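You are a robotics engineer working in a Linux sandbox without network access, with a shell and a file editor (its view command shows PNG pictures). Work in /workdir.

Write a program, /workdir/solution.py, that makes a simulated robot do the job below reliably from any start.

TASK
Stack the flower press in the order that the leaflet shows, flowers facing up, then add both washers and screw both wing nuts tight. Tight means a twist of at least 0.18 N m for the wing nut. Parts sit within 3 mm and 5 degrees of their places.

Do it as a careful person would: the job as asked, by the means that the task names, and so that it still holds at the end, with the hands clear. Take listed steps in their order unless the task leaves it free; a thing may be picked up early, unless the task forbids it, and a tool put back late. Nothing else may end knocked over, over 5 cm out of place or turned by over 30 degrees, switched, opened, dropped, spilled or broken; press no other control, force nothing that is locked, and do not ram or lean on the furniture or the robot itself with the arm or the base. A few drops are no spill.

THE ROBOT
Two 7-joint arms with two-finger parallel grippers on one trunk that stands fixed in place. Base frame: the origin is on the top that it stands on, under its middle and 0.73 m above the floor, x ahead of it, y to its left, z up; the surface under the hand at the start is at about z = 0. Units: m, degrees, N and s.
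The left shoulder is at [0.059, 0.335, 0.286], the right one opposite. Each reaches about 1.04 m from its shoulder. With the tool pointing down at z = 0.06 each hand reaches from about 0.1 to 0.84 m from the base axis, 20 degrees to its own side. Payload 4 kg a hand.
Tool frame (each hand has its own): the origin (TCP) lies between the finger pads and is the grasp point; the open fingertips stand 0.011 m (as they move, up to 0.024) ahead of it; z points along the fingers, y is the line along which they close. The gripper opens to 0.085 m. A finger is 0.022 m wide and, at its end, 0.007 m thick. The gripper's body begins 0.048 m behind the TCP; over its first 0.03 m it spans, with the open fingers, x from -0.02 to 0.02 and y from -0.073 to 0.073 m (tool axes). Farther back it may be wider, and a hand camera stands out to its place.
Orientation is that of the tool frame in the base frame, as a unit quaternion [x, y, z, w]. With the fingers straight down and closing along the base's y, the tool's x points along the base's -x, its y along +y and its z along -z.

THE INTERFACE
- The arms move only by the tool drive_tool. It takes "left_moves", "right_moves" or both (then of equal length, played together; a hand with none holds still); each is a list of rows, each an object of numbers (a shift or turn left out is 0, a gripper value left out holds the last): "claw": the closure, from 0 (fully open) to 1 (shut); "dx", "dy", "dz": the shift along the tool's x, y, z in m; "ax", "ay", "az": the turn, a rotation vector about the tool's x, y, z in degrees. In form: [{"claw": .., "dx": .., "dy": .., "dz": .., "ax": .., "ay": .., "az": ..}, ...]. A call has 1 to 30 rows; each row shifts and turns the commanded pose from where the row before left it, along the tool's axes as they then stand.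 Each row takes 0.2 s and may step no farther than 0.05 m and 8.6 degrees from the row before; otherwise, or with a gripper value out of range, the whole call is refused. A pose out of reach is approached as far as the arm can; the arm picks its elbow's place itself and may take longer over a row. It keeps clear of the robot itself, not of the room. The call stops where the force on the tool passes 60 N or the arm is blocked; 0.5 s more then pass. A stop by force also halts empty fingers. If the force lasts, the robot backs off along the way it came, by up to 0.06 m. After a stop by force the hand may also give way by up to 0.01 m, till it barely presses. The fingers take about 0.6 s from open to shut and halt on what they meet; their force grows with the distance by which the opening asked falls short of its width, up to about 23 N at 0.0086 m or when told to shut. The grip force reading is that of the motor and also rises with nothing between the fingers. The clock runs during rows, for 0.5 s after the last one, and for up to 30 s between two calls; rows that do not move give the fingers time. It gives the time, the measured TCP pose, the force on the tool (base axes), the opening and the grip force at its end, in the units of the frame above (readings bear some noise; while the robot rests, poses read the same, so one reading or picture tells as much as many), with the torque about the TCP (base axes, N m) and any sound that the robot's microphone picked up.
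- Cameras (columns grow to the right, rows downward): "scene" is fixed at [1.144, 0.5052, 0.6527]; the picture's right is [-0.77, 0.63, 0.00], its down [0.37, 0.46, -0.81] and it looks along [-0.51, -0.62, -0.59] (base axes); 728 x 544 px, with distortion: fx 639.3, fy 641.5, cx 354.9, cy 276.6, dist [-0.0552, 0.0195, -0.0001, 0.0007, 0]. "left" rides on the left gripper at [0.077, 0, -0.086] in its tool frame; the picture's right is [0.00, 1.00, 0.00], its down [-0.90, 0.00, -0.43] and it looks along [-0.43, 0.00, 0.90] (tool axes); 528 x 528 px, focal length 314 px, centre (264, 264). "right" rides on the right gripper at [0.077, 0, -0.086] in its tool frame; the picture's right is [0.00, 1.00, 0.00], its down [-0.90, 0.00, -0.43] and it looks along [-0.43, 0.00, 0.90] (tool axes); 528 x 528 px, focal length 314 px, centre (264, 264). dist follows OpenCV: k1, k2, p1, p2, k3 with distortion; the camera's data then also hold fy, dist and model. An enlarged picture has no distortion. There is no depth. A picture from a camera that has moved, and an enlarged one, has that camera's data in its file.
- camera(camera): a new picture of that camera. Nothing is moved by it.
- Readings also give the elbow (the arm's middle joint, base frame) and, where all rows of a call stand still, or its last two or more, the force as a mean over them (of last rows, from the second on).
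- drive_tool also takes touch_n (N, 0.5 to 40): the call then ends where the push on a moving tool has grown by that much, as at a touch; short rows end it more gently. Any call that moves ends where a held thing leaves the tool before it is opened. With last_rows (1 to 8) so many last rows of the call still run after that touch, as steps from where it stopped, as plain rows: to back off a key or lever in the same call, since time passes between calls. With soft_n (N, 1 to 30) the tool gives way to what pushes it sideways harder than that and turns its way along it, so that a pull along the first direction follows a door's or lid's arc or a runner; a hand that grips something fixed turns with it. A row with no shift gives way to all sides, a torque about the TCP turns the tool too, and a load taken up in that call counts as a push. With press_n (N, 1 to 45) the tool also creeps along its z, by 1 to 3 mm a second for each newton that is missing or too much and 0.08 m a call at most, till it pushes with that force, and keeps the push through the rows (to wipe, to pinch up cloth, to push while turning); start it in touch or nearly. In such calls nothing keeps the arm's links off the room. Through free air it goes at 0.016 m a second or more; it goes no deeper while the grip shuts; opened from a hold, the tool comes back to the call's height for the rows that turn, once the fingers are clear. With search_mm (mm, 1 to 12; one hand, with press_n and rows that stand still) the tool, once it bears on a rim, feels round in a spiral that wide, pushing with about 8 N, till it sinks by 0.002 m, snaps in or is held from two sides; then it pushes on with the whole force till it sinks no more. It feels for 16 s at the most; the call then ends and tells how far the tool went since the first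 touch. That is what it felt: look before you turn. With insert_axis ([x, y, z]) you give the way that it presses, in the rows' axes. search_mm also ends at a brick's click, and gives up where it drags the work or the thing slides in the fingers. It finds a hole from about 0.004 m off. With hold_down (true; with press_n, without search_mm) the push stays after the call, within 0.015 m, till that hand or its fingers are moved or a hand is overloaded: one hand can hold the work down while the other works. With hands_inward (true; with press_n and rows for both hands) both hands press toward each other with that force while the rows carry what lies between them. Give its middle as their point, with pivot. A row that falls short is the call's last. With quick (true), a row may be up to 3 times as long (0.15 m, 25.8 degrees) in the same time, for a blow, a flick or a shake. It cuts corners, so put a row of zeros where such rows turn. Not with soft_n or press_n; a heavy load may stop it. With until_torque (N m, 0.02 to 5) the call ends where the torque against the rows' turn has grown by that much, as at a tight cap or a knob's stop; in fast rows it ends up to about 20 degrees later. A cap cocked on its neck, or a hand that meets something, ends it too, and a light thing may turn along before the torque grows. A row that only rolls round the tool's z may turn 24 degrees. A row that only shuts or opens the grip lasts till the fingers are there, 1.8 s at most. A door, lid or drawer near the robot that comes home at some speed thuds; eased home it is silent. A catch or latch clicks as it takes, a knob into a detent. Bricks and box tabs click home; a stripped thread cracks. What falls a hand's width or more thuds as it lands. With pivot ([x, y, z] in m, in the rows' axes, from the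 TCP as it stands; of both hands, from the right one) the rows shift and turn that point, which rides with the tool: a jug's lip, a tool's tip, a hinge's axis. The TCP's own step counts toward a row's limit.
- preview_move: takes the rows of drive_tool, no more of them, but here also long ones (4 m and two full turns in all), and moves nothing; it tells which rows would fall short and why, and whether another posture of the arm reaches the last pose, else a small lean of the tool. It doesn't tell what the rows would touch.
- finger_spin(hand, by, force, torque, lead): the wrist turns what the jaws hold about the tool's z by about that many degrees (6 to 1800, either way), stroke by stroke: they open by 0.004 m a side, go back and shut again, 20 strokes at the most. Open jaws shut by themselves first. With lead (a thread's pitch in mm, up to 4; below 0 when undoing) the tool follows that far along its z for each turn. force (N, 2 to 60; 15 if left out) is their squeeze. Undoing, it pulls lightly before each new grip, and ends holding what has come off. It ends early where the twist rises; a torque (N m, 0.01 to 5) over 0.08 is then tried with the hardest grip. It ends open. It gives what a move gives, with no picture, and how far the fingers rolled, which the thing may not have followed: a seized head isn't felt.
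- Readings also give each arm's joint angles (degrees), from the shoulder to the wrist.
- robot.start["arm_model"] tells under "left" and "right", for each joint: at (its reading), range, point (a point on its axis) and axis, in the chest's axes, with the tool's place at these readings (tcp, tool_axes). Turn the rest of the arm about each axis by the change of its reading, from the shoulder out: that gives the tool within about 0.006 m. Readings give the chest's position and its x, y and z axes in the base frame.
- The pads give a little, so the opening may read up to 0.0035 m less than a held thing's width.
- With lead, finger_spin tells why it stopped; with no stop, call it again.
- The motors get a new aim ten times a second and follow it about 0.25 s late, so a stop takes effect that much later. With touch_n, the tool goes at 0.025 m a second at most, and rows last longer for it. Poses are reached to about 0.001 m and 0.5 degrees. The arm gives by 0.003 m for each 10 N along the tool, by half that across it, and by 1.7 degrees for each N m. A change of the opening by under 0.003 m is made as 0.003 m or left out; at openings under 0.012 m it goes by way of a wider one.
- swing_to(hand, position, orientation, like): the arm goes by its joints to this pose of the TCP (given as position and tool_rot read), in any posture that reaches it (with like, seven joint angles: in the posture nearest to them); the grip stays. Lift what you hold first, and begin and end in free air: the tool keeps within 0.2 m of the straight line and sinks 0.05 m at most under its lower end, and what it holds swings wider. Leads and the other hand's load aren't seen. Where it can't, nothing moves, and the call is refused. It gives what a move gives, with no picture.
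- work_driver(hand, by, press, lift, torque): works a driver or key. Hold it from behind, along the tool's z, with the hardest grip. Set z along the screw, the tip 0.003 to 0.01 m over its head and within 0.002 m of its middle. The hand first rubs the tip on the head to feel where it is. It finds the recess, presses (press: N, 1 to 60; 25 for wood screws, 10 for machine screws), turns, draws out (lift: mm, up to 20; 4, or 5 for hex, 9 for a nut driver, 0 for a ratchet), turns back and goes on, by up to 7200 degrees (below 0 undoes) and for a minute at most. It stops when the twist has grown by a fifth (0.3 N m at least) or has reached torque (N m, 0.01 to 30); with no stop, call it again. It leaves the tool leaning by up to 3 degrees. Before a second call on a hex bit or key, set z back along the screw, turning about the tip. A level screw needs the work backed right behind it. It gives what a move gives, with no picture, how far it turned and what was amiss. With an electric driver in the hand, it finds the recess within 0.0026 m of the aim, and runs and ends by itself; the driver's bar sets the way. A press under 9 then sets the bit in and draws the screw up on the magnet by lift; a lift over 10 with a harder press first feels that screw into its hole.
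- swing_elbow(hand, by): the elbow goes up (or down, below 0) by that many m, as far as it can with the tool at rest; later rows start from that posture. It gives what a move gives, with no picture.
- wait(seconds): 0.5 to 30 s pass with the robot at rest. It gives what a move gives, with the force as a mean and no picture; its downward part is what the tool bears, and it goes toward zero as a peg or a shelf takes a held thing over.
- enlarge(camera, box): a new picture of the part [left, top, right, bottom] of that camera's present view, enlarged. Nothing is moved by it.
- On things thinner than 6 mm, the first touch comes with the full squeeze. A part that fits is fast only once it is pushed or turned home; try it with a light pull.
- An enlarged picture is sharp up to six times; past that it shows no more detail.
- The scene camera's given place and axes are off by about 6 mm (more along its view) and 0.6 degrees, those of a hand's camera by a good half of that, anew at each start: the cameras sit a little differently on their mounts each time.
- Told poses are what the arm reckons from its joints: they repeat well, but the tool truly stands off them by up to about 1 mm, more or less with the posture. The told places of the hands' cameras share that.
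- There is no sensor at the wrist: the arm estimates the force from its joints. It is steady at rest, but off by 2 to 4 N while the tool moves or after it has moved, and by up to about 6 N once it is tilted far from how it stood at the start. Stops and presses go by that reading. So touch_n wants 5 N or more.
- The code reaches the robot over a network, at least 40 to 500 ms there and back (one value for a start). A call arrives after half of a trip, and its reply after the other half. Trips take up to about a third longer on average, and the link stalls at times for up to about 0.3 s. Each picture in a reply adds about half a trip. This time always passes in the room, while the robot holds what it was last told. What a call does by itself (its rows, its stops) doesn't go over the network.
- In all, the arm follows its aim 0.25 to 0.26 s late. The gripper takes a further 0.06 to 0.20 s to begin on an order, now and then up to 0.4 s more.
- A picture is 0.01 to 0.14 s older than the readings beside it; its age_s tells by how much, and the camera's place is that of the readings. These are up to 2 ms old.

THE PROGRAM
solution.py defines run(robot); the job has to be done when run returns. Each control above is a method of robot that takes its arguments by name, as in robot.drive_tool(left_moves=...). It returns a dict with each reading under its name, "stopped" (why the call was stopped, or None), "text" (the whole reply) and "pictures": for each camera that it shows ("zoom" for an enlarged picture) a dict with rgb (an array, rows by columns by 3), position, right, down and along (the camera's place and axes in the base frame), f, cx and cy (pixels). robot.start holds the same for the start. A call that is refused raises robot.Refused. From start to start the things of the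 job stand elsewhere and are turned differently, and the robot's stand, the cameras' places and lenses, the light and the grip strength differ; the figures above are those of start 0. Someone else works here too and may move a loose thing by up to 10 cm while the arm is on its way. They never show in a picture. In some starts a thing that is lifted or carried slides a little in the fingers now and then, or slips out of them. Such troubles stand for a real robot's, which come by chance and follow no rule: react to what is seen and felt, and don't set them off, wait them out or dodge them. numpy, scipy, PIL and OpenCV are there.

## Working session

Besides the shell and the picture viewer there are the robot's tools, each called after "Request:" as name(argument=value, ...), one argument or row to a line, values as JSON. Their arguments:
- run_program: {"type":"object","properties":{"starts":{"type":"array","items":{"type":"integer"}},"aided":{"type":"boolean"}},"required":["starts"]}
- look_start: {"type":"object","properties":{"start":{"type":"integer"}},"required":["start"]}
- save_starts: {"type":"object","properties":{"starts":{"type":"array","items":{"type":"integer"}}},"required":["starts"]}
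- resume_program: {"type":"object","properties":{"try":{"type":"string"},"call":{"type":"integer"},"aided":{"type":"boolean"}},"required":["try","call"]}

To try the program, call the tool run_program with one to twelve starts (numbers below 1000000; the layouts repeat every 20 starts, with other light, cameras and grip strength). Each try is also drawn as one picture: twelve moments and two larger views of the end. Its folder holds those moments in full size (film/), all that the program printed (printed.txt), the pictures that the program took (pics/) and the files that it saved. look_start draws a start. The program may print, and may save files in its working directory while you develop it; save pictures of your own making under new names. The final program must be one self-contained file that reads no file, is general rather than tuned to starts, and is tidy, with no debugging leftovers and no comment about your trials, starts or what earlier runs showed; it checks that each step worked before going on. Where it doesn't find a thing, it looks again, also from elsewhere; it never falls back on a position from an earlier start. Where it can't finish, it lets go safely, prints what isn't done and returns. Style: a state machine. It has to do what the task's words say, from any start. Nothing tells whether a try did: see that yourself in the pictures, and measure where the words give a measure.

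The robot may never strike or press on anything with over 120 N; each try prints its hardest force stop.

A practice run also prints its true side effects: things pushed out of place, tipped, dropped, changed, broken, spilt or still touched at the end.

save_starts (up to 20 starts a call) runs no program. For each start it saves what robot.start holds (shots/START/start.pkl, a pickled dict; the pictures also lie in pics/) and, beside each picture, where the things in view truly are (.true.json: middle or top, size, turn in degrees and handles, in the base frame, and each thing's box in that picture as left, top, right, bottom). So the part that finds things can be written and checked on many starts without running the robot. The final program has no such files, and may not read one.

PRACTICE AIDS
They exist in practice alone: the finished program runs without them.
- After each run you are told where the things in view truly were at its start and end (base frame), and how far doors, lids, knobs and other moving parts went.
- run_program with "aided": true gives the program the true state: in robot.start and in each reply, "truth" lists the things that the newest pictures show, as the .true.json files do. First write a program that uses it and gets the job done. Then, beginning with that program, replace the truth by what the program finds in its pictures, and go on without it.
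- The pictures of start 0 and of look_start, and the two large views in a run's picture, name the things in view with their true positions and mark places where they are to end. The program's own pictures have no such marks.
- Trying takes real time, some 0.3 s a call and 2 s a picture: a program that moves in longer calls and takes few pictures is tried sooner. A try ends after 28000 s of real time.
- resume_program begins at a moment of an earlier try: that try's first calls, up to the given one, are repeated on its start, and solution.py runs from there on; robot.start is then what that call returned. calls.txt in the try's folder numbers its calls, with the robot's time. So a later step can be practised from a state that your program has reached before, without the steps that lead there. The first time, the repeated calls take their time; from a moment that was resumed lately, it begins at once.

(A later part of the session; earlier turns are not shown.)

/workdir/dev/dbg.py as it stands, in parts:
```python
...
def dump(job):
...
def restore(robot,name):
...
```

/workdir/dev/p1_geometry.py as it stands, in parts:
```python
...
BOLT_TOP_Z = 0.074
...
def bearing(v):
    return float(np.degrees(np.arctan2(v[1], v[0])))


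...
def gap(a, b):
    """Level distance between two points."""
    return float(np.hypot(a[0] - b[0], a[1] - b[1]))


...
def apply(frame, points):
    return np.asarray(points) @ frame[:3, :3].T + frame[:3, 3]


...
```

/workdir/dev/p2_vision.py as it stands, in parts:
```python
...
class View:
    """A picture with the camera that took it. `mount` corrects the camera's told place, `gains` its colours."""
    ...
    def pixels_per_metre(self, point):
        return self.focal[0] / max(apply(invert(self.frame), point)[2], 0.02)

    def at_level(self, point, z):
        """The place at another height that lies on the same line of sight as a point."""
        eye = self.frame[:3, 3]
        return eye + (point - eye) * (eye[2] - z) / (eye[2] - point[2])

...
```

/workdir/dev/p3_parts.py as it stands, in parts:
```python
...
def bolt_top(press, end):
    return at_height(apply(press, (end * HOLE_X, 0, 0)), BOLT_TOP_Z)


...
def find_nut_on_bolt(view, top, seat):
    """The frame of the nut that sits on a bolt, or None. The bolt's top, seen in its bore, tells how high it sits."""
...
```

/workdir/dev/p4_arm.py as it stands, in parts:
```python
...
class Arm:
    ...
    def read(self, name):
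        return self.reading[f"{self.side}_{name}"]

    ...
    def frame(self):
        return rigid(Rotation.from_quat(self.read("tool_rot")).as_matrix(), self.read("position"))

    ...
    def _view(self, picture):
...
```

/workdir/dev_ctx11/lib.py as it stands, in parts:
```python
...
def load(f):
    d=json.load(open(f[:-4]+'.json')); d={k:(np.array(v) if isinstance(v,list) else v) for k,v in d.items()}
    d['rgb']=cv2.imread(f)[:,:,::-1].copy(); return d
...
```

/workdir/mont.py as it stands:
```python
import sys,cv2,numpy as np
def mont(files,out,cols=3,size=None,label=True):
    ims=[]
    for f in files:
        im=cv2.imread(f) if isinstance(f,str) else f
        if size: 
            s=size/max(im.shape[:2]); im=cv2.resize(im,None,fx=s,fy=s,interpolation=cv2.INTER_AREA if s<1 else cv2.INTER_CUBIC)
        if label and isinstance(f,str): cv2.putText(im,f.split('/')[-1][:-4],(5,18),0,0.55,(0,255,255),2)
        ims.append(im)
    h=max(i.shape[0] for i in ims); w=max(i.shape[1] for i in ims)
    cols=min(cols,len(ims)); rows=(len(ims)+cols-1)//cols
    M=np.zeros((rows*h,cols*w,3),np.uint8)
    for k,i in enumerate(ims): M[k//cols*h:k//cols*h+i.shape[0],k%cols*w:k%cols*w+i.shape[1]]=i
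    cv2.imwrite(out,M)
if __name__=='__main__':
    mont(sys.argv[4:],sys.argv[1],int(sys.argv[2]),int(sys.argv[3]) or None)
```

```bash
cd /workdir && awk '/^> start_nut/{f=1} f{print} /STEP DONE 13/{exit}' runs/045_start135/printed.txt | cut -c1-210; sed -n '395,415p;432,446p' runs/045_start135/calls.txt
```

```text
> start_nut ('nut', 1) t 551.1 n 367 cpu 56
     plan right [  0.492   0.126   0.127 160.      0.   ] 0.674
     q r [26, 65, -61, 56, 53, 83, 87] swivel 54 [ 0.3 -0.3  0.6] [0.1 0.1 0.2]
     bolt [ 0.652 -0.695]
     in hand [-0.  -0.   0.5] [-0.4  0.   0.1] 1.0
     stop r p [465.5 135.7  98. ] [160.2   0.1] err [-0.1 -0.1  5.4] F [1.1, -0.8, 0.0] w 0.0136 stopped in row 1 (right hand): the force on the tool changed by as much as was asked; the  
     nut on the bolt [-0.196  0.677 -2.77 ]
     started r p [465.1 136.9  97.6] [-20.2   0.1] err [ 0.2 -0.4  3.6] F [-0.3, -2.8, 4.8] w 0.0136  
> screw_nut ('nut', 1) t 573.1 n 378 cpu 56
     nut on bolt [0.152 0.855 5.473] 157.258 0.406
     eased 22.27 {}
> hold_press ('nut', 1) t 573.1 n 379 cpu 57
     plan right [  0.526   0.035   0.131 270.    -60.   ] 0.673
     q r [-22, 70, -62, 100, -12, 20, -85] swivel 56 [ 0.3 -0.1  0. ] [ 0.2 -0.2  0.2]
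     stop r p [525.7  35.4  84.7] [-90.3 -60.2] err [-0.7  0.1  8.9] F [0.5, -3.4, 0.9] w 0.0 stopped in row 1 (right hand): the force on the tool changed by as much as was asked; the  
     bear [-0.004 -0.214 -2.689] [-1.0, -3.1, 5.1] [  0.526   0.035   0.084 -89.959 -60.385]
     bear [-0.507 -0.239 -5.428] [-1.2, -4.9, 9.9] [  0.526   0.035   0.084 -90.111 -60.565]
     bear [-0.812 -0.71  -8.141] [-0.6, -4.2, 14.4] [  0.526   0.035   0.084 -90.053 -60.927]
     bear [ -1.216  -0.96  -10.767] [-1.0, -4.8, 18.2] [  0.526   0.035   0.083 -90.053 -60.927]
     bear [ -1.42   -1.331 -12.6  ] [-0.2, -3.9, 21.6] [  0.526   0.035   0.083 -90.067 -61.331]
     holding r p [525.9  35.   83.2] [-90.1 -61.3] err [ 1.4  1.3 12.6] F [-0.2, -3.9, 21.6] w 0.0  
     plan left [ 0.466  0.137  0.122 20.     0.   ] 0.589
     q l [0, 38, -40, 101, 30, 52, -72] swivel 24 [ 0.   1.3 -0.6] [-0.2  0.4  0.1]
> screw_nut ('nut', 1) t 595.6 n 389 cpu 59
     nut on bolt [-0.696  0.433  4.995] 157.577 1.78
     eased 22.589 {}
     plan left [  0.465   0.137   0.122 337.577   0.   ] -0.077
     q l [-6, 42, -51, 101, 38, 56, -37] swivel 34 [ 0.2 -0.3 -0.1] [0.1 0.3 0.1]
     stroke [464.7 138.1  90.9] az -157 F [-4.5, 5.7, 11.5] Tz 0.06 w 13.6 [([0.512, 0.089, 0.041], 135.0), ([0.466, 0.136, 0.08], -157.0)]  holder [525.9  35.   83.1] [0.0, -3.8, 21.5]
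> screw_nut ('nut', 1) t 609.7 n 395 cpu 60
     nut on bolt [-0.148 -0.747  4.081] 23.458 0.754
     eased -111.53 {}
     plan left [ 0.465  0.136  0.122 23.458  0.   ] 0.679
     q l [41, 32, 23, 103, -16, 48, -34] swivel -12 [ 0.6  0.5 -0.7] [-0.4  0.1  0.3]
     stroke [465.  137.8  90.2] az -157 F [0.7, 4.5, 10.2] Tz 0.01 w 13.3 [([0.512, 0.089, 0.041], 135.0), ([0.466, 0.136, 0.079], 35.0)]  holder [526.   35.   83.1] [0.0, -3.8, 21.3]
     stroke [465.2 137.8  90.5] az -156 F [-2.8, 4.8, 10.7] Tz 0.07 w 12.2 [([0.512, 0.089, 0.041], 134.0), ([0.466, 0.136, 0.079], -135.0)]  holder [526.   35.1  83.1] [0.1, -3.8, 21.3]
     stroke [465.1 137.9  91.7] az -156 F [-3.3, 4.6, 16.3] Tz 0.11 w 12.2 [([0.512, 0.089, 0.041], 134.0), ([0.466, 0.136, 0.078], 46.0)]  holder [526.1  35.1  83.1] [0.0, -3.8, 21.7]
     stroke [465.4 138.2  91.5] az -156 F [-3.1, 6.7, 15.1] Tz 0.10 w 12.2 [([0.512, 0.089, 0.041], 134.0), ([0.466, 0.136, 0.078], -134.0)]  holder [526.   35.1  83.1] [-0.2, -3.7, 21.5]
> screw_nut ('nut', 1) t 652.0 n 410 cpu 61
     nut on bolt [ 1.408 -0.552  3.128] 46.054 0.551
     eased -88.934 {}
     plan left [ 0.466  0.136  0.122 46.054  0.   ] 0.621
     q l [67, 48, 70, 103, -50, 66, -26] swivel -48 [0.5 0.2 0.8] [-0.2 -0.  -0.2]
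     stroke [465.4 137.8  91.8] az -134 F [-3.1, 7.8, 1.9] Tz 0.05 w 13.6 [([0.512, 0.089, 0.041], 134.0), ([0.466, 0.136, 0.077], 46.0)]  holder [526.1  35.1  83.1] [0.0, -3.8, 21.7]
     stroke [465.9 138.2  92. ] az -134 F [-3.0, 7.3, 2.6] Tz 0.08 w 13.6 [([0.512, 0.089, 0.041], 134.0), ([0.466, 0.136, 0.077], -134.0)]  holder [526.2  35.1  83.7] [0.1, -4.1, 23.0]
     stroke [466.  138.   91.6] az -134 F [-4.5, 5.8, 0.5] Tz 0.12 w 13.6 [([0.513, 0.089, 0.041], 134.0), ([0.466, 0.136, 0.076], 47.0)]  holder [526.3  35.1  83.6] [0.1, -3.8, 22.6]
     stroke [466.  138.   91.6] az -134 F [-3.4, 7.1, 2.2] Tz 0.09 w 13.6 [([0.513, 0.089, 0.041], 134.0), ([0.466, 0.136, 0.076], -133.0)]  holder [526.3  35.   83.6] [0.1, -3.9, 22.6]
> screw_nut ('nut', 1) t 691.4 n 425 cpu 62
     nut on bolt [0.815 0.196 1.269] 47.358 0.779
     eased -87.63 {}
     plan left [ 0.467  0.136  0.122 47.358  0.   ] 0.618
     q l [66, 48, 70, 103, -50, 66, -27] swivel -48 [0.7 0.4 0.3] [-0.3 -0.1  0.2]
     stroke [466.1 137.7  91. ] az -133 F [-4.5, 4.6, -1.2] Tz 0.05 w 13.6 [([0.513, 0.089, 0.041], 134.0), ([0.467, 0.136, 0.075], 48.0)]  holder [526.4  35.1  83.6] [0.1, -3.8, 22.6]
> screw_nut ('nut', 1) t 703.8 n 431 cpu 63
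     nut on bolt [0.165 0.164 0.772] 48.062 0.615
     eased -86.926 {}
> tighten_nut ('nut', 1) t 703.8 n 432 cpu 64
     nut on bolt [-0.067 -0.055  0.754] 47.711 0.464
     plan left [ 0.467  0.136  0.122 47.711  0.   ] 0.616
     q l [64, 46, 65, 103, -46, 63, -31] swivel -42 [ 0.3 -0.2  0.5] [-0.2  0.  -0.1]
     [467.3 136.2  91.4] az 25 F [-1.6, 0.1, -1.1] Tz 0.02 w 13.6 [([0.513, 0.089, 0.041], 134.0), ([0.467, 0.136, 0.075], 25.0)]  holder [526.4  35.   83.6] [0.4, -3.6, 22.7]
     [467.1 136.3  91.4] az 3 F [-0.9, -0.5, -0.1] Tz 0.13 w 13.6 [([0.513, 0.089, 0.041], 134.0), ([0.467, 0.136, 0.075], 3.0)]  holder [526.4  35.   83.6] [0.1, -3.7, 22.9]
     [467.  136.5  91.4] az -20 F [-2.8, 3.0, -2.3] Tz 0.10 w 13.6 [([0.513, 0.089, 0.041], 134.0), ([0.467, 0.136, 0.075], -20.0)]  holder [526.4  35.   83.6] [0.1, -3.9, 22.9]
     [467.  136.6  91.5] az -42 F [-2.4, 2.7, -2.3] Tz 0.02 w 13.6 [([0.513, 0.089, 0.041], 134.0), ([0.467, 0.136, 0.075], -42.0)]  holder [526.5  35.   83.6] [0.2, -3.7, 22.9]
     [467.  136.9  91.5] az -65 F [-0.9, 3.5, -1.2] Tz 0.05 w 13.6 [([0.513, 0.089, 0.041], 134.0), ([0.467, 0.136, 0.075], -64.0)]  holder [526.5  35.   83.6] [0.4, -3.7, 22.9]
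     [467.  137.2  91.6] az -87 F [-3.6, 4.7, -2.9] Tz -0.02 w 13.6 [([0.513, 0.089, 0.041], 134.0), ([0.467, 0.137, 0.075], -86.0)]  holder [526.5  34.9  83.7] [0.4, -3.8, 22.7]
     [467.6 138.1  91.6] az -110 F [-4.0, 6.4, -3.0] Tz 0.02 w 13.6 [([0.514, 0.089, 0.041], 134.0), ([0.468, 0.137, 0.075], -109.0)]  holder [526.7  34.9  83.7] [0.7, -3.7, 22.7]
     [467.6 138.2  91.8] az -132 F [-3.3, 7.3, -3.9] Tz 0.04 w 13.6 [([0.514, 0.089, 0.041], 134.0), ([0.468, 0.137, 0.075], -131.0)]  holder [526.8  34.8  83.8] [0.6, -3.7, 22.7]
> tighten_nut ('nut', 1) t 724.5 n 444 cpu 65
     nut on bolt [1.88  0.832 0.246] 49.222 0.634
     plan left [ 0.469  0.137  0.122 49.222  0.   ] 0.608
     q l [64, 46, 65, 102, -46, 64, -32] swivel -42 [ 0.2  1.  -0.8] [0.1 0.  0.2]
     [468.8 136.9  91.9] az 26 F [-0.8, 2.3, -2.0] Tz 0.13 w 13.6 [([0.514, 0.089, 0.041], 134.0), ([0.469, 0.137, 0.075], -154.0)]  holder [526.5  34.8  83.7] [0.5, -3.8, 22.8]
     [468.6 137.1  91.9] az 4 F [-1.9, 2.1, -1.6] Tz 0.11 w 13.6 [([0.514, 0.089, 0.041], 133.0), ([0.469, 0.137, 0.075], -176.0)]  holder [526.5  34.8  83.7] [0.4, -3.7, 22.7]
     [468.6 137.5  91.7] az -18 F [-3.5, 2.8, -2.1] Tz 0.03 w 13.6 [([0.514, 0.089, 0.041], 133.0), ([0.469, 0.137, 0.075], 162.0)]  holder [526.5  34.8  83.7] [0.5, -3.7, 22.7]
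     [468.6 137.7  91.7] az -41 F [-3.4, 2.1, -1.4] Tz 0.16 w 13.6 [([0.514, 0.089, 0.041], 133.0), ([0.469, 0.137, 0.074], 139.0)]  holder [526.6  34.8  83.7] [0.6, -3.8, 22.6]
     [468.6 138.   91.7] az -64 F [-4.6, 4.3, -1.5] Tz 0.09 w 13.6 [([0.514, 0.089, 0.041], 133.0), ([0.469, 0.137, 0.074], 117.0)]  holder [526.6  34.8  83.7] [0.4, -3.8, 22.9]
     [468.4 138.2  91.5] az -86 F [-6.1, 3.9, -2.5] Tz 0.06 w 13.6 [([0.514, 0.089, 0.041], 133.0), ([0.469, 0.137, 0.074], 95.0)]  holder [526.6  34.8  83.7] [0.6, -3.8, 22.9]
     [468.5 138.6  91.5] az -108 F [-4.7, 5.8, -2.5] Tz 0.00 w 13.6 [([0.514, 0.089, 0.041], 133.0), ([0.469, 0.137, 0.074], 72.0)]  holder [526.7  34.8  83.7] [0.7, -3.9, 22.6]
     [468.7 138.8  91.4] az -131 F [-5.5, 7.3, -1.6] Tz 0.09 w 13.6 [([0.515, 0.089, 0.041], 133.0), ([0.469, 0.137, 0.074], 51.0)]  holder [526.8  34.7  83.7] [0.5, -3.8, 22.5]
> tighten_nut ('nut', 1) t 742.6 n 456 cpu 66
     nut on bolt [ 0.856  0.408 -0.351] 51.133 0.41
     plan left [ 0.47   0.137  0.122 51.133  0.   ] 0.596
     q l [61, 42, 59, 103, -42, 60, -37] swivel -38 [ 0.9 -0.8  0.1] [-0.3  0.1  0.2]
     [469.8 137.7  91.5] az 28 F [2.0, -0.1, -1.5] Tz 0.16 w 13.6 [([0.515, 0.089, 0.041], 133.0), ([0.469, 0.137, 0.074], 28.0)]  holder [526.6  34.8  83.7] [0.4, -3.7, 22.4]
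     [469.7 137.7  91.5] az 6 F [0.1, 1.1, -2.8] Tz 0.12 w 13.6 [([0.515, 0.089, 0.041], 133.0), ([0.469, 0.138, 0.074], 6.0)]  holder [526.6  34.8  83.7] [0.4, -3.6, 22.6]
     [469.6 137.7  91.5] az -17 F [1.1, -0.6, -3.6] Tz -0.05 w 13.6 [([0.515, 0.089, 0.041], 133.0), ([0.469, 0.138, 0.074], -16.0)]  holder [526.6  34.7  83.7] [0.6, -3.7, 22.6]
     [469.3 137.8  91.5] az -39 F [0.2, 0.3, -1.1] Tz 0.11 w 13.6 [([0.515, 0.089, 0.041], 133.0), ([0.469, 0.138, 0.074], -39.0)]  holder [526.6  34.7  83.7] [0.5, -4.2, 23.2]
     [469.3 137.9  91.5] az -62 F [-1.1, 0.3, -0.7] Tz 0.08 w 13.6 [([0.515, 0.089, 0.041], 133.0), ([0.469, 0.138, 0.074], -61.0)]  holder [526.7  34.7  83.7] [0.8, -3.7, 22.3]
     [469.3 138.3  91.3] az -84 F [-1.3, 2.1, -3.1] Tz 0.00 w 13.6 [([0.515, 0.089, 0.041], 133.0), ([0.47, 0.138, 0.074], -83.0)]  holder [526.8  34.7  83.7] [0.5, -3.7, 22.4]
     [469.4 138.8  91.3] az -107 F [-5.0, 1.5, -2.5] Tz 0.13 w 13.6 [([0.515, 0.09, 0.041], 133.0), ([0.47, 0.138, 0.074], -105.0)]  holder [526.9  34.7  83.6] [0.9, -3.9, 22.4]
     [469.7 139.6  91.4] az -129 F [-3.9, 3.4, -2.3] Tz 0.13 w 13.6 [([0.515, 0.09, 0.041], 133.0), ([0.471, 0.138, 0.074], -127.0)]  holder [527.   34.7  83.5] [1.0, -3.7, 22.3]
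> tighten_nut ('nut', 1) t 759.8 n 468 cpu 67
     nut on bolt [ 0.842  1.027 -0.844] 53.429 0.698
     plan left [ 0.471  0.138  0.122 53.429  0.   ] 0.581
     q l [59, 40, 53, 102, -38, 57, -44] swivel -32 [-0.2 -0.4 -0. ] [-0.2 -0.  -0.2]
     [470.7 138.6  91.7] az 31 F [0.6, 0.9, -1.9] Tz 0.07 w 13.6 [([0.515, 0.09, 0.041], 133.0), ([0.471, 0.138, 0.074], -149.0)]  holder [526.6  34.9  83.5] [0.7, -3.1, 22.0]
     [470.7 138.7  91.7] az 8 F [0.3, 0.0, -1.2] Tz -0.08 w 13.6 [([0.515, 0.09, 0.041], 132.0), ([0.47, 0.138, 0.074], -171.0)]  holder [526.6  34.9  83.5] [0.8, -3.4, 22.3]
     [470.5 138.9  91.7] az -14 F [1.2, 1.6, -2.3] Tz 0.02 w 13.6 [([0.515, 0.09, 0.041], 132.0), ([0.47, 0.138, 0.074], 166.0)]  holder [526.6  34.9  83.5] [0.8, -3.2, 22.1]
     [470.2 139.1  91.7] az -36 F [0.4, 1.5, -2.7] Tz 0.03 w 13.6 [([0.515, 0.09, 0.041], 132.0), ([0.47, 0.138, 0.074], 145.0)]  holder [526.6  34.9  83.5] [0.8, -3.5, 22.5]
     [470.2 139.2  91.7] az -59 F [-2.9, 2.2, -4.1] Tz 0.13 w 13.6 [([0.515, 0.09, 0.041], 132.0), ([0.47, 0.138, 0.073], 123.0)]  holder [526.6  34.9  83.5] [0.9, -3.0, 22.3]
     [470.1 139.4  91.7] az -82 F [-2.4, 2.6, -2.8] Tz 0.14 w 13.6 [([0.515, 0.09, 0.041], 132.0), ([0.471, 0.139, 0.073], 101.0)]  holder [526.6  34.9  83.4] [0.8, -3.7, 22.3]
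     [470.1 139.2  91.9] az -104 F [-3.2, 0.7, -3.3] Tz -0.07 w 13.3 [([0.515, 0.09, 0.041], 132.0), ([0.471, 0.139, 0.073], 89.0)]  holder [526.7  35.   83.5] [1.0, -3.4, 22.3]
     [469.9 138.7  91.9] az -110 F [-3.9, 1.0, -5.1] Tz -0.04 w 12.9 [([0.515, 0.09, 0.041], 132.0), ([0.471, 0.139, 0.073], 89.0)]  holder [526.7  35.   83.5] [0.9, -3.2, 22.3]
     [469.8 138.9  91.9] az -116 F [-4.2, 2.7, -1.1] Tz 0.10 w 12.9 [([0.515, 0.09, 0.041], 132.0), ([0.471, 0.139, 0.073], 84.0)]  holder [526.8  34.9  83.5] [1.0, -3.3, 22.2]
     [469.8 139.   91.9] az -121 F [-4.8, 4.6, -2.1] Tz 0.12 w 12.9 [([0.515, 0.09, 0.041], 132.0), ([0.471, 0.139, 0.073], 79.0)]  holder [526.8  34.9  83.5] [1.0, -3.3, 22.3]
     [469.8 139.2  91.9] az -127 F [-3.8, 1.8, -2.4] Tz 0.13 w 12.9 [([0.516, 0.09, 0.041], 132.0), ([0.471, 0.139, 0.073], 73.0)]  holder [526.8  34.9  83.5] [1.1, -3.3, 22.3]
> tighten_nut ('nut', 1) t 780.9 n 483 cpu 68
     nut on bolt [ 0.687  0.046 -1.877] 73.868 0.986
     plan left [ 0.471  0.138  0.122 73.868  0.   ] 0.441
     q l [65, 47, 67, 102, -48, 65, -55] swivel -44 [ 0.4 -0.4  0.1] [-0.   0.1 -0.2]
     [471.4 139.   91.3] az 51 F [2.5, 0.1, -2.2] Tz 0.18 w 13.6 [([0.515, 0.09, 0.041], 132.0), ([0.471, 0.139, 0.073], 51.0)]  holder [526.6  34.9  83.4] [0.8, -3.1, 22.0]
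     [471.4 139.1  91.3] az 29 F [1.7, -1.1, -0.2] Tz 0.09 w 13.6 [([0.515, 0.09, 0.041], 132.0), ([0.471, 0.139, 0.073], 29.0)]  holder [526.7  34.9  83.4] [0.6, -3.1, 21.7]
     [471.3 139.3  91.3] az 6 F [1.6, 1.4, 0.0] Tz -0.01 w 13.6 [([0.515, 0.09, 0.041], 132.0), ([0.471, 0.139, 0.073], 7.0)]  holder [526.6  34.9  83.4] [0.8, -3.5, 22.4]
     [471.  139.6  91.3] az -16 F [-1.2, 1.7, -1.8] Tz 0.06 w 13.6 [([0.515, 0.09, 0.041], 132.0), ([0.471, 0.139, 0.073], -13.0)]  holder [526.6  34.9  83.4] [0.8, -3.4, 22.1]
     [471.2 139.5  91.6] az -39 F [-1.6, 4.4, -4.0] Tz -0.09 w 12.9 [([0.515, 0.09, 0.041], 132.0), ([0.471, 0.139, 0.073], -18.0)]  holder [526.6  34.9  83.4] [0.8, -3.5, 22.4]
     [471.1 139.7  91.6] az -44 F [-1.3, 2.9, 0.0] Tz 0.23 w 12.2 [([0.515, 0.09, 0.041], 132.0), ([0.471, 0.139, 0.073], -21.0)]  holder [526.6  34.9  83.4] [0.5, -3.9, 22.6]
     [473.1 140.7  92. ] az -48 F [3.9, 4.5, -3.6] Tz 0.87 w 13.3 [([0.517, 0.09, 0.041], 131.0), ([0.473, 0.14, 0.073], -23.0)]  holder [526.6  34.6  83.5] [0.4, -4.2, 22.7]
     [475.5 141.9  92.4] az -53 F [4.7, 6.2, -2.7] Tz 1.29 w 15.0 [([0.518, 0.09, 0.042], 129.0), ([0.476, 0.141, 0.074], -24.0)]  holder [526.5  34.3  83.5] [0.1, -4.9, 22.7]
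> check_nut ('nut', 1) t 799.0 n 496 cpu 69
     nut on bolt [ 5.684  2.59  -3.277] 155.549 1.586
     q l [4, 30, 80, 77, -29, 96, -9] swivel -42 [-1.   0.9  0.8] [-0.1  0.1  0.1]
     plan right [ 0.524  0.094  0.258 46.     0.   ] 0.666
     q r [29, 55, -49, 40, 38, 95, -12] swivel 44 [0.3 0.3 0.2] [ 0.   0.1 -0.1]
     press [0.518 0.093 0.064] 128.184
     STEP DONE 13 job503.pkl
395 609.7 s drive_tool
396 610.0 s enlarge
397 613.3 s drive_tool
398 615.3 s drive_tool
399 618.7 s drive_tool
400 623.3 s drive_tool
401 625.4 s drive_tool
402 628.5 s drive_tool
403 632.4 s drive_tool
404 634.0 s drive_tool
405 637.1 s drive_tool
406 641.1 s drive_tool
407 643.2 s drive_tool
408 646.3 s drive_tool
409 650.2 s drive_tool
410 652.0 s drive_tool
411 652.3 s enlarge
412 654.9 s drive_tool
413 656.9 s drive_tool
414 660.0 s drive_tool
415 664.1 s drive_tool
432 704.2 s enlarge
433 705.6 s enlarge
434 708.1 s drive_tool
435 711.4 s drive_tool
436 712.5 s drive_tool
437 713.6 s drive_tool
438 714.9 s drive_tool
439 716.0 s drive_tool
440 717.0 s drive_tool
441 718.1 s drive_tool
442 719.2 s drive_tool
443 720.3 s drive_tool
444 724.5 s drive_tool
445 724.8 s enlarge
446 727.3 s drive_tool
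```

```bash
cd /workdir && awk '/STEP DONE 14/{f=1} f{print} /STEP DONE 15/{exit}' runs/045_start135/printed.txt | grep -v "^     q " | cut -c1-230; ls runs/045_start135/pics/*.png | tail -32 | xargs -n1 basename | tr '\n' ' '
```

```text
     STEP DONE 14 job687.pkl
> revisit_press ('nut', 1) t 1181.9 n 687 cpu 113
     plan right [  0.481   0.146   0.122 160.      0.   ] 0.672
> screw_nut ('nut', 1) t 1187.0 n 688 cpu 113
     bolt [-0.299 -1.416]
> search ('nut', 1) t 1187.0 n 690 cpu 114
     plan right [ 0.632 -0.095  0.253 46.    12.   ] 0.551
     stock nut 710,-311,15.2 y-38 t119 s0.52 | nut 731,-255,14.7 y-134 t90 s0.32 | nut 901,-85,15.2 y82 t119 s0.36 | nut 622,139,17.0 y48 t0 s0.45
> take_nut ('nut', 1) t 1192.6 n 692 cpu 119
     plan right [ 0.578 -0.171  0.116 40.     0.   ] 1.181
     stock nut 578,-171,17.0 y48 t0 s0.46 | nut 634,-225,17.0 y48 t0 s0.47 | nut 654,-204,17.0 y48 t0 s0.44 | nut 606,-143,17.0 y48 t0 s0.44 | nut 653,-96,17.0 y40 t0 s0.37
     nut [ 0.588 -0.163  0.017] 52.485 4.853 -0.016 0.258
> take_nut ('nut', 1) t 1200.6 n 695 cpu 126
     plan right [ 0.634 -0.225  0.116 48.     0.   ] 1.166
     stock nut 720,-316,15.2 y154 t119 s0.44 | nut 742,-365,17.0 y64 t0 s0.46 | nut 758,-323,17.0 y64 t0 s0.53 | nut 698,-367,14.7 y162 t90 s0.45 | nut 681,-318,15.2 y66 t119 s0.51
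> take_nut ('nut', 1) t 1210.0 n 697 cpu 131
     plan right [ 0.405  0.037  0.116 48.     0.   ] 1.155
     stock nut 442,-35,17.0 y40 t0 s0.54 | nut 461,-16,17.0 y48 t0 s0.54 | nut 406,39,17.0 y40 t0 s0.48 | nut 393,26,17.0 y48 t0 s0.40
     nut [0.407 0.04  0.017] 36.488 1.134 -0.009 0.287
> take_nut ('nut', 1) t 1219.0 n 700 cpu 138
     plan right [ 0.442 -0.035  0.116 40.     0.   ] 1.242
     stock nut 443,-37,17.0 y48 t0 s0.49 | nut 462,-19,17.0 y48 t0 s0.49
     nut [ 0.443 -0.038  0.017] 52.744 4.369 -0.014 0.33
> take_nut ('nut', 1) t 1229.0 n 703 cpu 145
     plan right [ 0.462 -0.019  0.116 48.     0.   ] 1.186
     stock nut 464,-16,17.0 y48 t0 s0.52
     nut [ 0.464 -0.016  0.017] 37.064 3.564 -0.01 0.317
> take_nut ('nut', 1) t 1238.2 n 706 cpu 152
     plan right [ 0.606 -0.143  0.116 48.     0.   ] 1.143
     stock nut 644,-214,17.0 y48 t0 s0.45 | nut 610,-139,17.0 y48 t0 s0.43 | nut 664,-194,17.0 y48 t0 s0.42
     nut [ 0.62  -0.129  0.017] 37.454 4.655 -0.011 0.255
> take_nut ('nut', 1) t 1248.1 n 709 cpu 158
     plan right [ 0.644 -0.214  0.116 48.     0.   ] 1.148
     stock nut 702,-338,14.7 y154 t90 s0.45 | nut 764,-327,17.0 y64 t0 s0.50 | nut 694,-314,14.7 y58 t90 s0.51 | nut 753,-318,17.0 y0 t0 s0.46 | nut 665,-88,17.0 y48 t0 s0.53
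> take_nut ('nut', 1) t 1256.8 n 711 cpu 163
     plan right [ 0.665 -0.088  0.116 48.     0.   ] 1.225
     stock nut 652,33,17.0 y48 t0 s0.58 | nut 772,-218,14.7 y-166 t90 s0.32 | nut 703,-156,17.0 y48 t0 s0.45 | nut 674,-76,17.0 y40 t0 s0.45 | nut 704,-46,17.0 y40 t0 s0.42
     nut [ 0.682 -0.066  0.017] 37.076 4.349 -0.028 0.278
> take_nut ('nut', 1) t 1264.0 n 714 cpu 170
     plan left [ 0.652  0.033  0.116 48.     0.   ] 1.21
     stock 
Setback: the nut is not where it was seen.
> recover ('nut', 1) t 1280.5 n 717 cpu 175
> revisit_press ('nut', 1) t 1285.9 n 718 cpu 175
     plan left [ 0.481  0.144  0.122 20.     0.   ] 0.6
> screw_nut ('nut', 1) t 1288.6 n 719 cpu 175
     nut on bolt [-0.178  0.337 -0.668] 158.682 1.788
     eased 32.571 {1: 27.365634128679147, -1: -29.464917726996276}
> hold_press ('nut', 1) t 1288.6 n 720 cpu 176
     plan right [  0.523   0.037   0.131 255.    -55.   ] 0.436
     stop r p [522.8  36.9  84.3] [-104.9  -55.2] err [-0.5  0.3  7.1] F [-0.1, -2.6, 0.1] w 0.0 stopped in row 1 (right hand): the force on the tool changed by as much as was asked; the  
     bear [ 0.167 -0.208 -2.866] [-0.8, -3.4, 4.6] [   0.523    0.037    0.084 -104.824  -55.386]
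     bear [ 0.008 -0.426 -5.757] [-1.7, -4.9, 9.8] [   0.523    0.037    0.084 -104.765  -55.631]
     bear [-0.241 -0.868 -8.641] [-1.0, -4.4, 13.9] [   0.522    0.037    0.084 -104.647  -55.863]
     bear [ -0.471  -1.255 -11.583] [-1.4, -5.3, 19.2] [   0.522    0.037    0.084 -104.547  -56.17 ]
     bear [ -0.653  -1.929 -13.05 ] [-0.4, -4.0, 20.9] [   0.522    0.037    0.084 -104.58   -56.25 ]
     holding r p [522.4  36.8  83.8] [-104.6  -56.3] err [ 0.7  1.9 13. ] F [-0.4, -4.0, 20.9] w 0.0  
     plan left [ 0.481  0.145  0.122 20.     0.   ] 0.524
> screw_nut ('nut', 1) t 1311.5 n 730 cpu 177
     nut on bolt [-0.258  0.243 -1.545] 158.753 1.909
     eased 32.642 {1: 27.365634128679147, -1: -29.464917726996276}
> tighten_nut ('nut', 1) t 1311.5 n 731 cpu 178
     nut on bolt [-0.017 -0.01  -1.531] 158.821 1.791
     plan left [  0.481   0.145   0.122 338.821   0.   ] -0.038
     [480.  146.3  92.3] az -44 F [0.5, 5.0, -2.9] Tz -0.07 w 12.9 [([0.52, 0.09, 0.041], 126.0), ([0.481, 0.144, 0.073], -27.0)]  holder [522.5  37.1  83.8] [-0.3, -3.7, 21.4]
     [480.3 146.   92.3] az -49 F [0.9, 5.8, -0.2] Tz 0.26 w 12.2 [([0.52, 0.09, 0.041], 126.0), ([0.481, 0.144, 0.073], -27.0)]  holder [522.4  37.   83.8] [-0.5, -3.7, 21.3]
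     [481.  146.   92.4] az -53 F [1.4, 4.2, 0.0] Tz 1.10 w 13.6 [([0.521, 0.09, 0.041], 126.0), ([0.482, 0.144, 0.073], -27.0)]  holder [522.5  37.1  83.8] [-0.2, -3.4, 21.0]
> check_nut ('nut', 1) t 1325.2 n 739 cpu 179
     nut on bolt [ 0.091  0.561 -2.528] 154.332 1.306
     plan left [   0.52     0.092    0.258 -134.       0.   ] 0.65
     press [0.518 0.094 0.063] 126.455
     STEP DONE 15 job746.pkl
669_zoom.png 681_zoom.png 693_zoom.png 706_zoom.png 718_zoom.png 741_zoom.png 747_right.png 749_zoom.png 750_zoom.png 752_right.png 754_right.png 755_zoom.png 757_right.png 759_right.png 760_zoom.png 763_right.png 764_zoom.png 766_right.png 767_zoom.png 769_right.png 770_zoom.png 772_right.png 774_right.png 775_zoom.png 778_left.png 782_zoom.png 793_zoom.png 794_zoom.png 802_zoom.png 808_left.png 810_zoom.png 812_zoom.png 
```

```bash
cd /workdir/runs/045_start135/pics && python3 /workdir/mont.py /tmp/m.png 4 380 741_zoom.png 749_zoom.png 752_right.png 754_right.png 782_zoom.png 802_zoom.png 810_zoom.png 812_zoom.png
```

```text
(no output)
```

View /tmp/m.png

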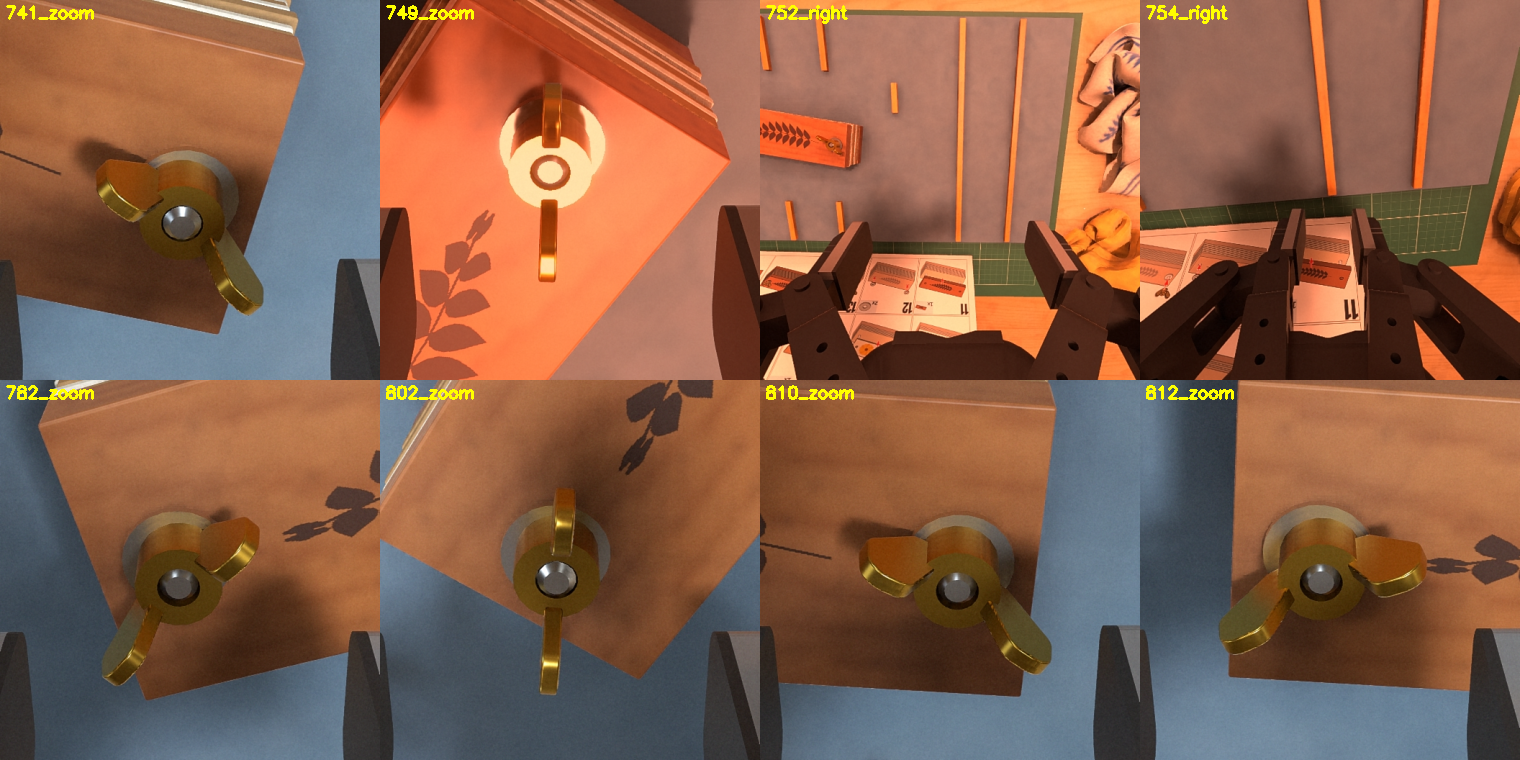

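```bash
cd /workdir && cat /tmp/c8.py; for d in runs/025_start2 runs/027_start2 runs/028_start106 runs/029_start118 runs/03[0-5]_start116 runs/045_start135; do echo $d; grep -E "^> (start_nut|tighten_nut|check_nut|hold_press)|nut on bolt|stroke \[" $d/printed.txt | awk '/^> start/{printf "\nSTART "} /^> tighten/{printf "T:"} /^> check/{printf "CHECK:"} /^> hold/{printf "H "} /stroke/{printf "s "} /nut on bolt/{gsub(/[][]/," "); printf "%.1f(%d) ",$6,$7}'; echo; done
```

```text
exec(open('/workdir/dev/lib.py').read())
R='runs/029_start118'
job=restore(type('R',(),{})(),R+'/job811.pkl')
base=np.array([105,125,142.])
casts={'none':(1,1,1),'red':(1.42,0.82,0.6),'magenta':(1.5,1.2,1.3),'blue':(0.85,1.1,1.25),'dark':(.55,.55,.55),'bright':(1.6,1.6,1.6)}
ims=[]
for n in ('449','480','520','655','694','741','807','868'):
    fs=sorted(glob.glob(R+'/pics/*_zoom.png')); f=min(fs,key=lambda x:abs(int(x.split('/')[-1][:3])-int(n)))
    d=load(f); out=[]
    for name,g in casts.items():
        e=dict(d); e['rgb']=np.clip(d['rgb']*np.array(g),0,255).astype(np.uint8)
        best=None
        for arm in job.arms:
            if best: break
            arm.reading[arm.side+'_gripper_width']=0.042
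            arm.gains=1/np.array(g)*np.prod(g)**(1/3); v=arm._view(e)
            eye=v.frame[:3,3]; top=v.at_level(apply(v.frame,np.append((v.size/2-v.centre)/v.focal,1)*0.1),BOLT_TOP_Z)
            best=(find_nut_on_bolt(v,top,job.seat),)
        nut=best[0]; out.append(name+' '+('None' if nut is None else '%.1f/%.0f'%((nut[2,3]-job.seat)*1000,bearing(nut[:3,0])%180)))
        if name=='red': ims.append(bgr(e['rgb']))
    print(f[-12:],' | '.join(out),flush=True)
mont(ims,'/tmp/m1.png',4,300)
runs/025_start2

runs/027_start2
0.8(143) H T:0.8(144) T:0.5(145) T:-0.1(147) T:-0.5(149) T:-1.1(153) CHECK:-1.4(57) 
START 4.8(149) s s s s 3.0(171) s s s s 1.7(177) s 1.1(-1) H T:1.1(0) T:0.7(0) T:0.1(0) T:-0.5(0) T:-1.0(1) T:-1.7(2) CHECK:-1.0(41) -0.2(62) H T:-1.4(62) CHECK:-1.8(53) 
runs/028_start106

START 5.1(100) s s s s 3.3(121) s s s s 1.7(143) s s 0.9(147) H T:0.4(147) T:0.2(148) T:-0.4(149) T:-0.9(150) T:-1.4(175) CHECK:-1.5(171) 
START 5.0(159) s s s s 3.5(167) s s s s 1.5(8) s 1.1(9) H T:1.4(8) T:0.9(10) T:0.4(11) T:-0.2(12) T:-0.6(14) T:-1.1(18) CHECK:-1.3(148) -0.3(161) H T:-2.3(160) CHECK:-2.0(156) 
runs/029_start118

START 5.4(151) s s s s 4.5(172) s s s s 1.6(13) s 1.4(34) s 0.6(80) H 1.1(80) H T:1.0(80) T:0.2(82) T:-0.4(84) T:-0.9(85) T:-2.9(88) T:-3.0(91) CHECK:-2.0(58) 
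START 4.9(138) s s s s 4.4(158) s s s s 1.6(178) s 1.3(1) s 0.9(2) H T:0.5(3) T:0.1(3) T:-0.5(4) T:-1.7(5) T:-2.2(8) T:-3.9(11) CHECK:-3.2(136) -0.4(63) H T:-1.5(64) CHECK:-2.7(54) -0.9(136) -0.9(55) 
runs/030_start116

runs/031_start116

runs/032_start116

runs/033_start116

runs/034_start116

runs/035_start116

runs/045_start135

START 5.5(157) H 5.0(157) s 4.1(23) s s s s 3.1(46) s s s s 1.3(47) s 0.8(48) T:0.8(47) T:0.2(49) T:-0.4(51) T:-0.8(53) T:-1.9(73) CHECK:-3.3(155) 
START 4.6(150) H 4.9(150) s 4.5(16) s s s s 3.1(39) s s s s 1.4(42) s 0.8(43) T:0.8(43) T:0.3(44) T:-0.2(45) T:-0.8(46) T:-1.5(50) CHECK:-2.1(96) -0.7(158) H -1.5(158) T:-1.5(158) CHECK:-2.5(154) -0.6(96) -0.6(154) 
```

```bash
cd /workdir && cat > solution.py <<'E'
import time
def run(robot):
    t=[0.0]
    def go(tag,rows,**k):
        t0=time.time()
        try: r=robot.drive_tool(right_moves=rows,**k)
        except robot.Refused as e: print(tag,'refused',e); return
        print(tag,'dt %.2f'%(r['clock']-t[0]),'real %.1f'%(time.time()-t0),r['right_joint angles'][6],r['right_gripper_width'],r['right_position'],r['stopped']); t[0]=r['clock']
    go('null',[{}]); go('null',[{}])
    go('pre',[{'az':22.5}]*2+[{'claw':0.5}])
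    for n,k in ((8,{}),(8,{'quick':True}),(6,{'quick':True}),(4,{'quick':True}),(3,{'quick':True}),(8,{'until_torque':0.5}),(4,{'until_torque':0.5,'quick':True})):
        go(f'fw {n} {k}',[{'az':180/n}]*n,**k); go(f'bw {n} {k}',[{'az':-180/n}]*n,**k)
    go('close',[{'claw':0.84}]); go('open',[{'claw':0.5}])
    go('all',[{'claw':0.84}]+[{'az':22.5}]*8+[{'claw':0.5}]+[{'az':-22.5}]*8)
    go('all q',[{'claw':0.84}]+[{'az':45}]*4+[{}]+[{'claw':0.5}]+[{'az':-45}]*4,quick=True)
    print(robot.start['arm_model']['right']['range'])
E
```

```text
(no output)
```

Request:
run_program(
  starts=[0],
  aided=true,
)

```text
start 0: the program ran to its end; ended at 41 s after 21 calls; force stops 0; side effects: none; picture: runs/046_start0/film.png
truly, at the start (base frame, m): press base middle [0.627, -0.17, 0.041], turned -98.0 degrees; cardboard spacer middle [0.752, -0.42, 0.017], turned 88.0 degrees; fern blotter middle [0.667, 0.12, 0.016], turned 91.0 degrees; cardboard spacer middle [0.582, 0.12, 0.017], turned 89.0 degrees; poppy blotter middle [0.667, -0.42, 0.016], turned 88.0 degrees; cardboard spacer middle [0.582, -0.42, 0.017], turned 91.0 degrees; marigold blotter middle [0.497, 0.12, 0.016], turned 89.0 degrees; cardboard spacer middle [0.752, 0.12, 0.017], turned 88.0 degrees; lavender blotter middle [0.497, -0.42, 0.016], turned 91.0 degrees; cardboard spacer middle [0.752, -0.15, 0.017], turned 89.0 degrees; press lid middle [0.497, -0.15, 0.021], turned 90.0 degrees; washer middle [0.685, -0.285, 0.016], turned 90.0 degrees; washer middle [0.685, -0.015, 0.016], turned 90.0 degrees; wing nut middle [0.555, -0.177, 0.015], turned -103.0 degrees; wing nut middle [0.596, -0.05, 0.015], turned 139.0 degrees; flower press leaflet middle [0.342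, -0.125, 0.133], turned 89.0 degrees
truly, at the end (base frame, m): press base middle [0.627, -0.17, 0.041], turned -98.0 degrees; cardboard spacer middle [0.752, -0.42, 0.017], turned 88.0 degrees; fern blotter middle [0.667, 0.12, 0.016], turned 91.0 degrees; cardboard spacer middle [0.582, 0.12, 0.017], turned 89.0 degrees; poppy blotter middle [0.667, -0.42, 0.016], turned 88.0 degrees; cardboard spacer middle [0.582, -0.42, 0.017], turned 91.0 degrees; marigold blotter middle [0.497, 0.12, 0.016], turned 89.0 degrees; cardboard spacer middle [0.752, 0.12, 0.017], turned 88.0 degrees; lavender blotter middle [0.497, -0.42, 0.016], turned 91.0 degrees; cardboard spacer middle [0.752, -0.15, 0.017], turned 89.0 degrees; press lid middle [0.497, -0.15, 0.021], turned 90.0 degrees; washer middle [0.685, -0.285, 0.016], turned 90.0 degrees; washer middle [0.685, -0.015, 0.016], turned 90.0 degrees; wing nut middle [0.555, -0.177, 0.015], turned -103.0 degrees; wing nut middle [0.596, -0.05, 0.015], turned 139.0 degrees; flower press leaflet middle [0.342, -0.125, 0.133], turned 89.0 degrees
null dt 0.90 real 0.7 137.6 0.0851 [0.4688, -0.2748, 0.3069] None
null dt 1.10 real 0.8 137.6 0.0851 [0.4687, -0.2748, 0.3069] None
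pre dt 2.40 real 1.7 112.7 0.0429 [0.4684, -0.2746, 0.3071] None
fw 8 {} dt 3.50 real 2.5 -12.4 0.0429 [0.469, -0.2741, 0.3066] None
bw 8 {} dt 3.30 real 2.8 113.0 0.0429 [0.4691, -0.2751, 0.307] None
fw 8 {'quick': True} dt 4.00 real 2.9 -12.4 0.0429 [0.4691, -0.275, 0.3067] None
bw 8 {'quick': True} dt 4.10 real 3.2 112.8 0.0429 [0.4685, -0.2738, 0.3075] None
fw 6 {'quick': True} refused row 1 steps farther than a row can; nothing moved
bw 6 {'quick': True} refused row 1 steps farther than a row can; nothing moved
fw 4 {'quick': True} refused row 1 steps farther than a row can; nothing moved
bw 4 {'quick': True} refused row 1 steps farther than a row can; nothing moved
fw 3 {'quick': True} refused row 1 steps farther than a row can; nothing moved
bw 3 {'quick': True} refused row 1 steps farther than a row can; nothing moved
fw 8 {'until_torque': 0.5} dt 6.20 real 2.9 -12.1 0.0429 [0.4688, -0.2749, 0.3068] None
bw 8 {'until_torque': 0.5} dt 4.10 real 3.4 113.2 0.0429 [0.4685, -0.2748, 0.3075] None
fw 4 {'until_torque': 0.5, 'quick': True} refused row 1 steps farther than a row can; nothing moved
bw 4 {'until_torque': 0.5, 'quick': True} refused row 1 steps farther than a row can; nothing moved
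close dt 2.30 real 1.0 113.0 0.0135 [0.4691, -0.2743, 0.3072] None
open dt 1.40 real 1.3 113.0 0.0429 [0.4691, -0.2743, 0.3072] None
all dt 7.00 real 5.0 113.4 0.0429 [0.4688, -0.2745, 0.3069] None
all q refused row 2 steps farther than a row can; nothing moved
[[-175.0, 175.0], [-126.0, 126.0], [-175.0, 175.0], [2.0, 145.0], [-175.0, 175.0], [-117.0, 117.0], [-175.0, 175.0]]
```

```bash
cd /workdir && cat > /tmp/nb.py <<'E'
exec(open('/workdir/dev/lib.py').read())
B=[]
for R in ['runs/027_start2','runs/028_start106','runs/029_start118','runs/045_start135']:
    pk=sorted(glob.glob(R+'/job*.pkl'),key=lambda f:int(f.split('job')[-1][:-4]))[-1]
    job=restore(type('R',(),{})(),pk)
    # arm of each look, from the log
    arms=[];cur=None
    for l in open(R+'/printed.txt'):
        w=l.split()
        if w[:1]==['plan']: cur=w[1]
        if w[:3]==['nut','on','bolt']: arms.append((cur,l.strip()))
    fs=[]
    for f in sorted(glob.glob(R+'/pics/*_zoom.png')):
        d=load(f); v=View(d)
        top=v.at_level(apply(v.frame,np.append((v.size/2-v.centre)/v.focal,1)*0.1),BOLT_TOP_Z)
        width=v.size[0]/v.pixels_per_metre(top)
        if abs(width-0.06)<0.003 and min(gap(top,bolt_top(job.room.press,e)) for e in (1,-1))<0.04 and v.frame[2,3]>0.19: fs.append(f)
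    print(R,len(fs),len(arms))
    if '135' in R: arms.insert([i for i,f in enumerate(fs) if '749' in f][0],('right','None'))
    for f,(side,l) in zip(fs[::-1],arms[::-1]):
        arm=job.arms[side=='right']; arm.reading[arm.side+'_gripper_width']=0.042
        v=arm._view(load(f)); top=v.at_level(apply(v.frame,np.append((v.size/2-v.centre)/v.focal,1)*0.1),BOLT_TOP_Z)
        B.append(dict(f=f,side=side,log=l,mount=arm.mount,gains=arm.gains,top=top,seat=job.seat,clear=v.clear>0.5))
B.sort(key=lambda b:b['f']); pickle.dump(B,open('/tmp/B.pkl','wb')); print(len(B))
E
python3 /tmp/nb.py; cat > /tmp/nb2.py <<'E'
exec(open('/workdir/dev/lib.py').read())
B=pickle.load(open('/tmp/B.pkl','rb'))
def vw(b,cast=None):
    d=load(b['f']); g=b['gains']
    if cast is not None:
        d['rgb']=np.clip(d['rgb']*np.array(cast),0,255).astype(np.uint8); g=g/np.array(cast)*np.prod(cast)**(1/3)
    v=View(d,b['mount'],g); v.clear=b['clear'].astype(np.float32); return v
def txt(nut,b): return 'None' if nut is None else '%.1f/%.1f'%((nut[2,3]-b['seat'])*1000,bearing(nut[:3,0])%180)
if __name__=='__main__':
  for b in B:
    t=time.time(); nut=find_nut_on_bolt(vw(b),b['top'],b['seat'])
    print(b['f'][5:],b['side'],txt(nut,b),'%.1fs'%(time.time()-t),b['log'][12:])
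E
python3 /tmp/nb2.py | grep start135
```

```text
runs/027_start2 0 21
runs/028_start106 38 24
runs/029_start118 41 30
runs/045_start135 42 30
85
045_start135/pics/425_zoom.png right 5.6/157.3 0.8s [0.152 0.855 5.473] 157.258 0.406
045_start135/pics/437_zoom.png left 4.9/157.6 0.9s [-0.696  0.433  4.995] 157.577 1.78
045_start135/pics/443_zoom.png left 4.1/23.4 0.8s [-0.148 -0.747  4.081] 23.458 0.754
045_start135/pics/460_zoom.png left 3.1/46.0 0.8s [ 1.408 -0.552  3.128] 46.054 0.551
045_start135/pics/476_zoom.png left 1.3/47.4 0.8s [0.815 0.196 1.269] 47.358 0.779
045_start135/pics/482_zoom.png left 0.8/48.1 0.9s [0.165 0.164 0.772] 48.062 0.615
045_start135/pics/483_zoom.png left 0.7/47.7 0.9s [-0.067 -0.055  0.754] 47.711 0.464
045_start135/pics/496_zoom.png left 0.2/49.2 0.8s [1.88  0.832 0.246] 49.222 0.634
045_start135/pics/508_zoom.png left -0.3/51.2 0.8s [ 0.856  0.408 -0.351] 51.133 0.41
045_start135/pics/520_zoom.png left -0.8/53.4 0.8s [ 0.842  1.027 -0.844] 53.429 0.698
045_start135/pics/536_zoom.png left -1.9/73.9 0.8s [ 0.687  0.046 -1.877] 73.868 0.986
045_start135/pics/549_zoom.png left -3.4/155.6 0.9s [ 5.684  2.59  -3.277] 155.549 1.586
045_start135/pics/612_zoom.png right 5.2/150.0 0.9s [ 0.493 -0.048  4.642] 150.087 0.301
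045_start135/pics/624_zoom.png left 4.9/151.0 0.9s [-0.947  0.749  4.875] 150.966 1.87
045_start135/pics/630_zoom.png left 4.5/16.1 0.9s [ 0.58  -0.891  4.456] 16.131 0.617
045_start135/pics/646_zoom.png left 3.1/39.0 0.8s [ 1.124 -0.346  3.129] 39.017 0.722
045_start135/pics/662_zoom.png left 1.4/42.2 0.9s [0.241 0.037 1.375] 42.139 0.449
045_start135/pics/668_zoom.png left 0.9/43.4 0.9s [-0.084  0.167  0.84 ] 43.594 0.544
045_start135/pics/669_zoom.png left 0.8/43.3 0.9s [0.014 0.09  0.781] 43.37 0.811
045_start135/pics/681_zoom.png left 0.2/44.7 0.8s [ 0.379 -0.21   0.254] 44.758 0.505
045_start135/pics/693_zoom.png left -0.2/45.4 0.8s [ 0.19   0.305 -0.216] 45.352 0.618
045_start135/pics/706_zoom.png left -0.8/47.0 0.8s [ 0.156  0.054 -0.803] 46.925 0.399
045_start135/pics/718_zoom.png left -1.5/50.2 0.8s [-0.141 -0.027 -1.5  ] 50.108 0.324
045_start135/pics/741_zoom.png left -2.2/96.7 0.8s [-2.426 -2.861 -2.098] 96.646 1.207
045_start135/pics/749_zoom.png left None 0.6s [-0.178  0.337 -0.668] 158.682 1.788
045_start135/pics/782_zoom.png left -0.7/158.7 0.8s [-0.258  0.243 -1.545] 158.753 1.909
045_start135/pics/793_zoom.png left -1.5/158.8 0.8s [-0.017 -0.01  -1.531] 158.821 1.791
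045_start135/pics/794_zoom.png left -1.6/158.8 0.8s [ 0.091  0.561 -2.528] 154.332 1.306
045_start135/pics/802_zoom.png left -2.2/154.4 0.9s [ 1.457 -1.788 -0.621] 96.556 1.437
045_start135/pics/810_zoom.png left -0.6/96.6 0.9s [ 0.801 -0.116 -0.581] 154.691 2.056
045_start135/pics/812_zoom.png right 7.9/154.2 0.9s 
```

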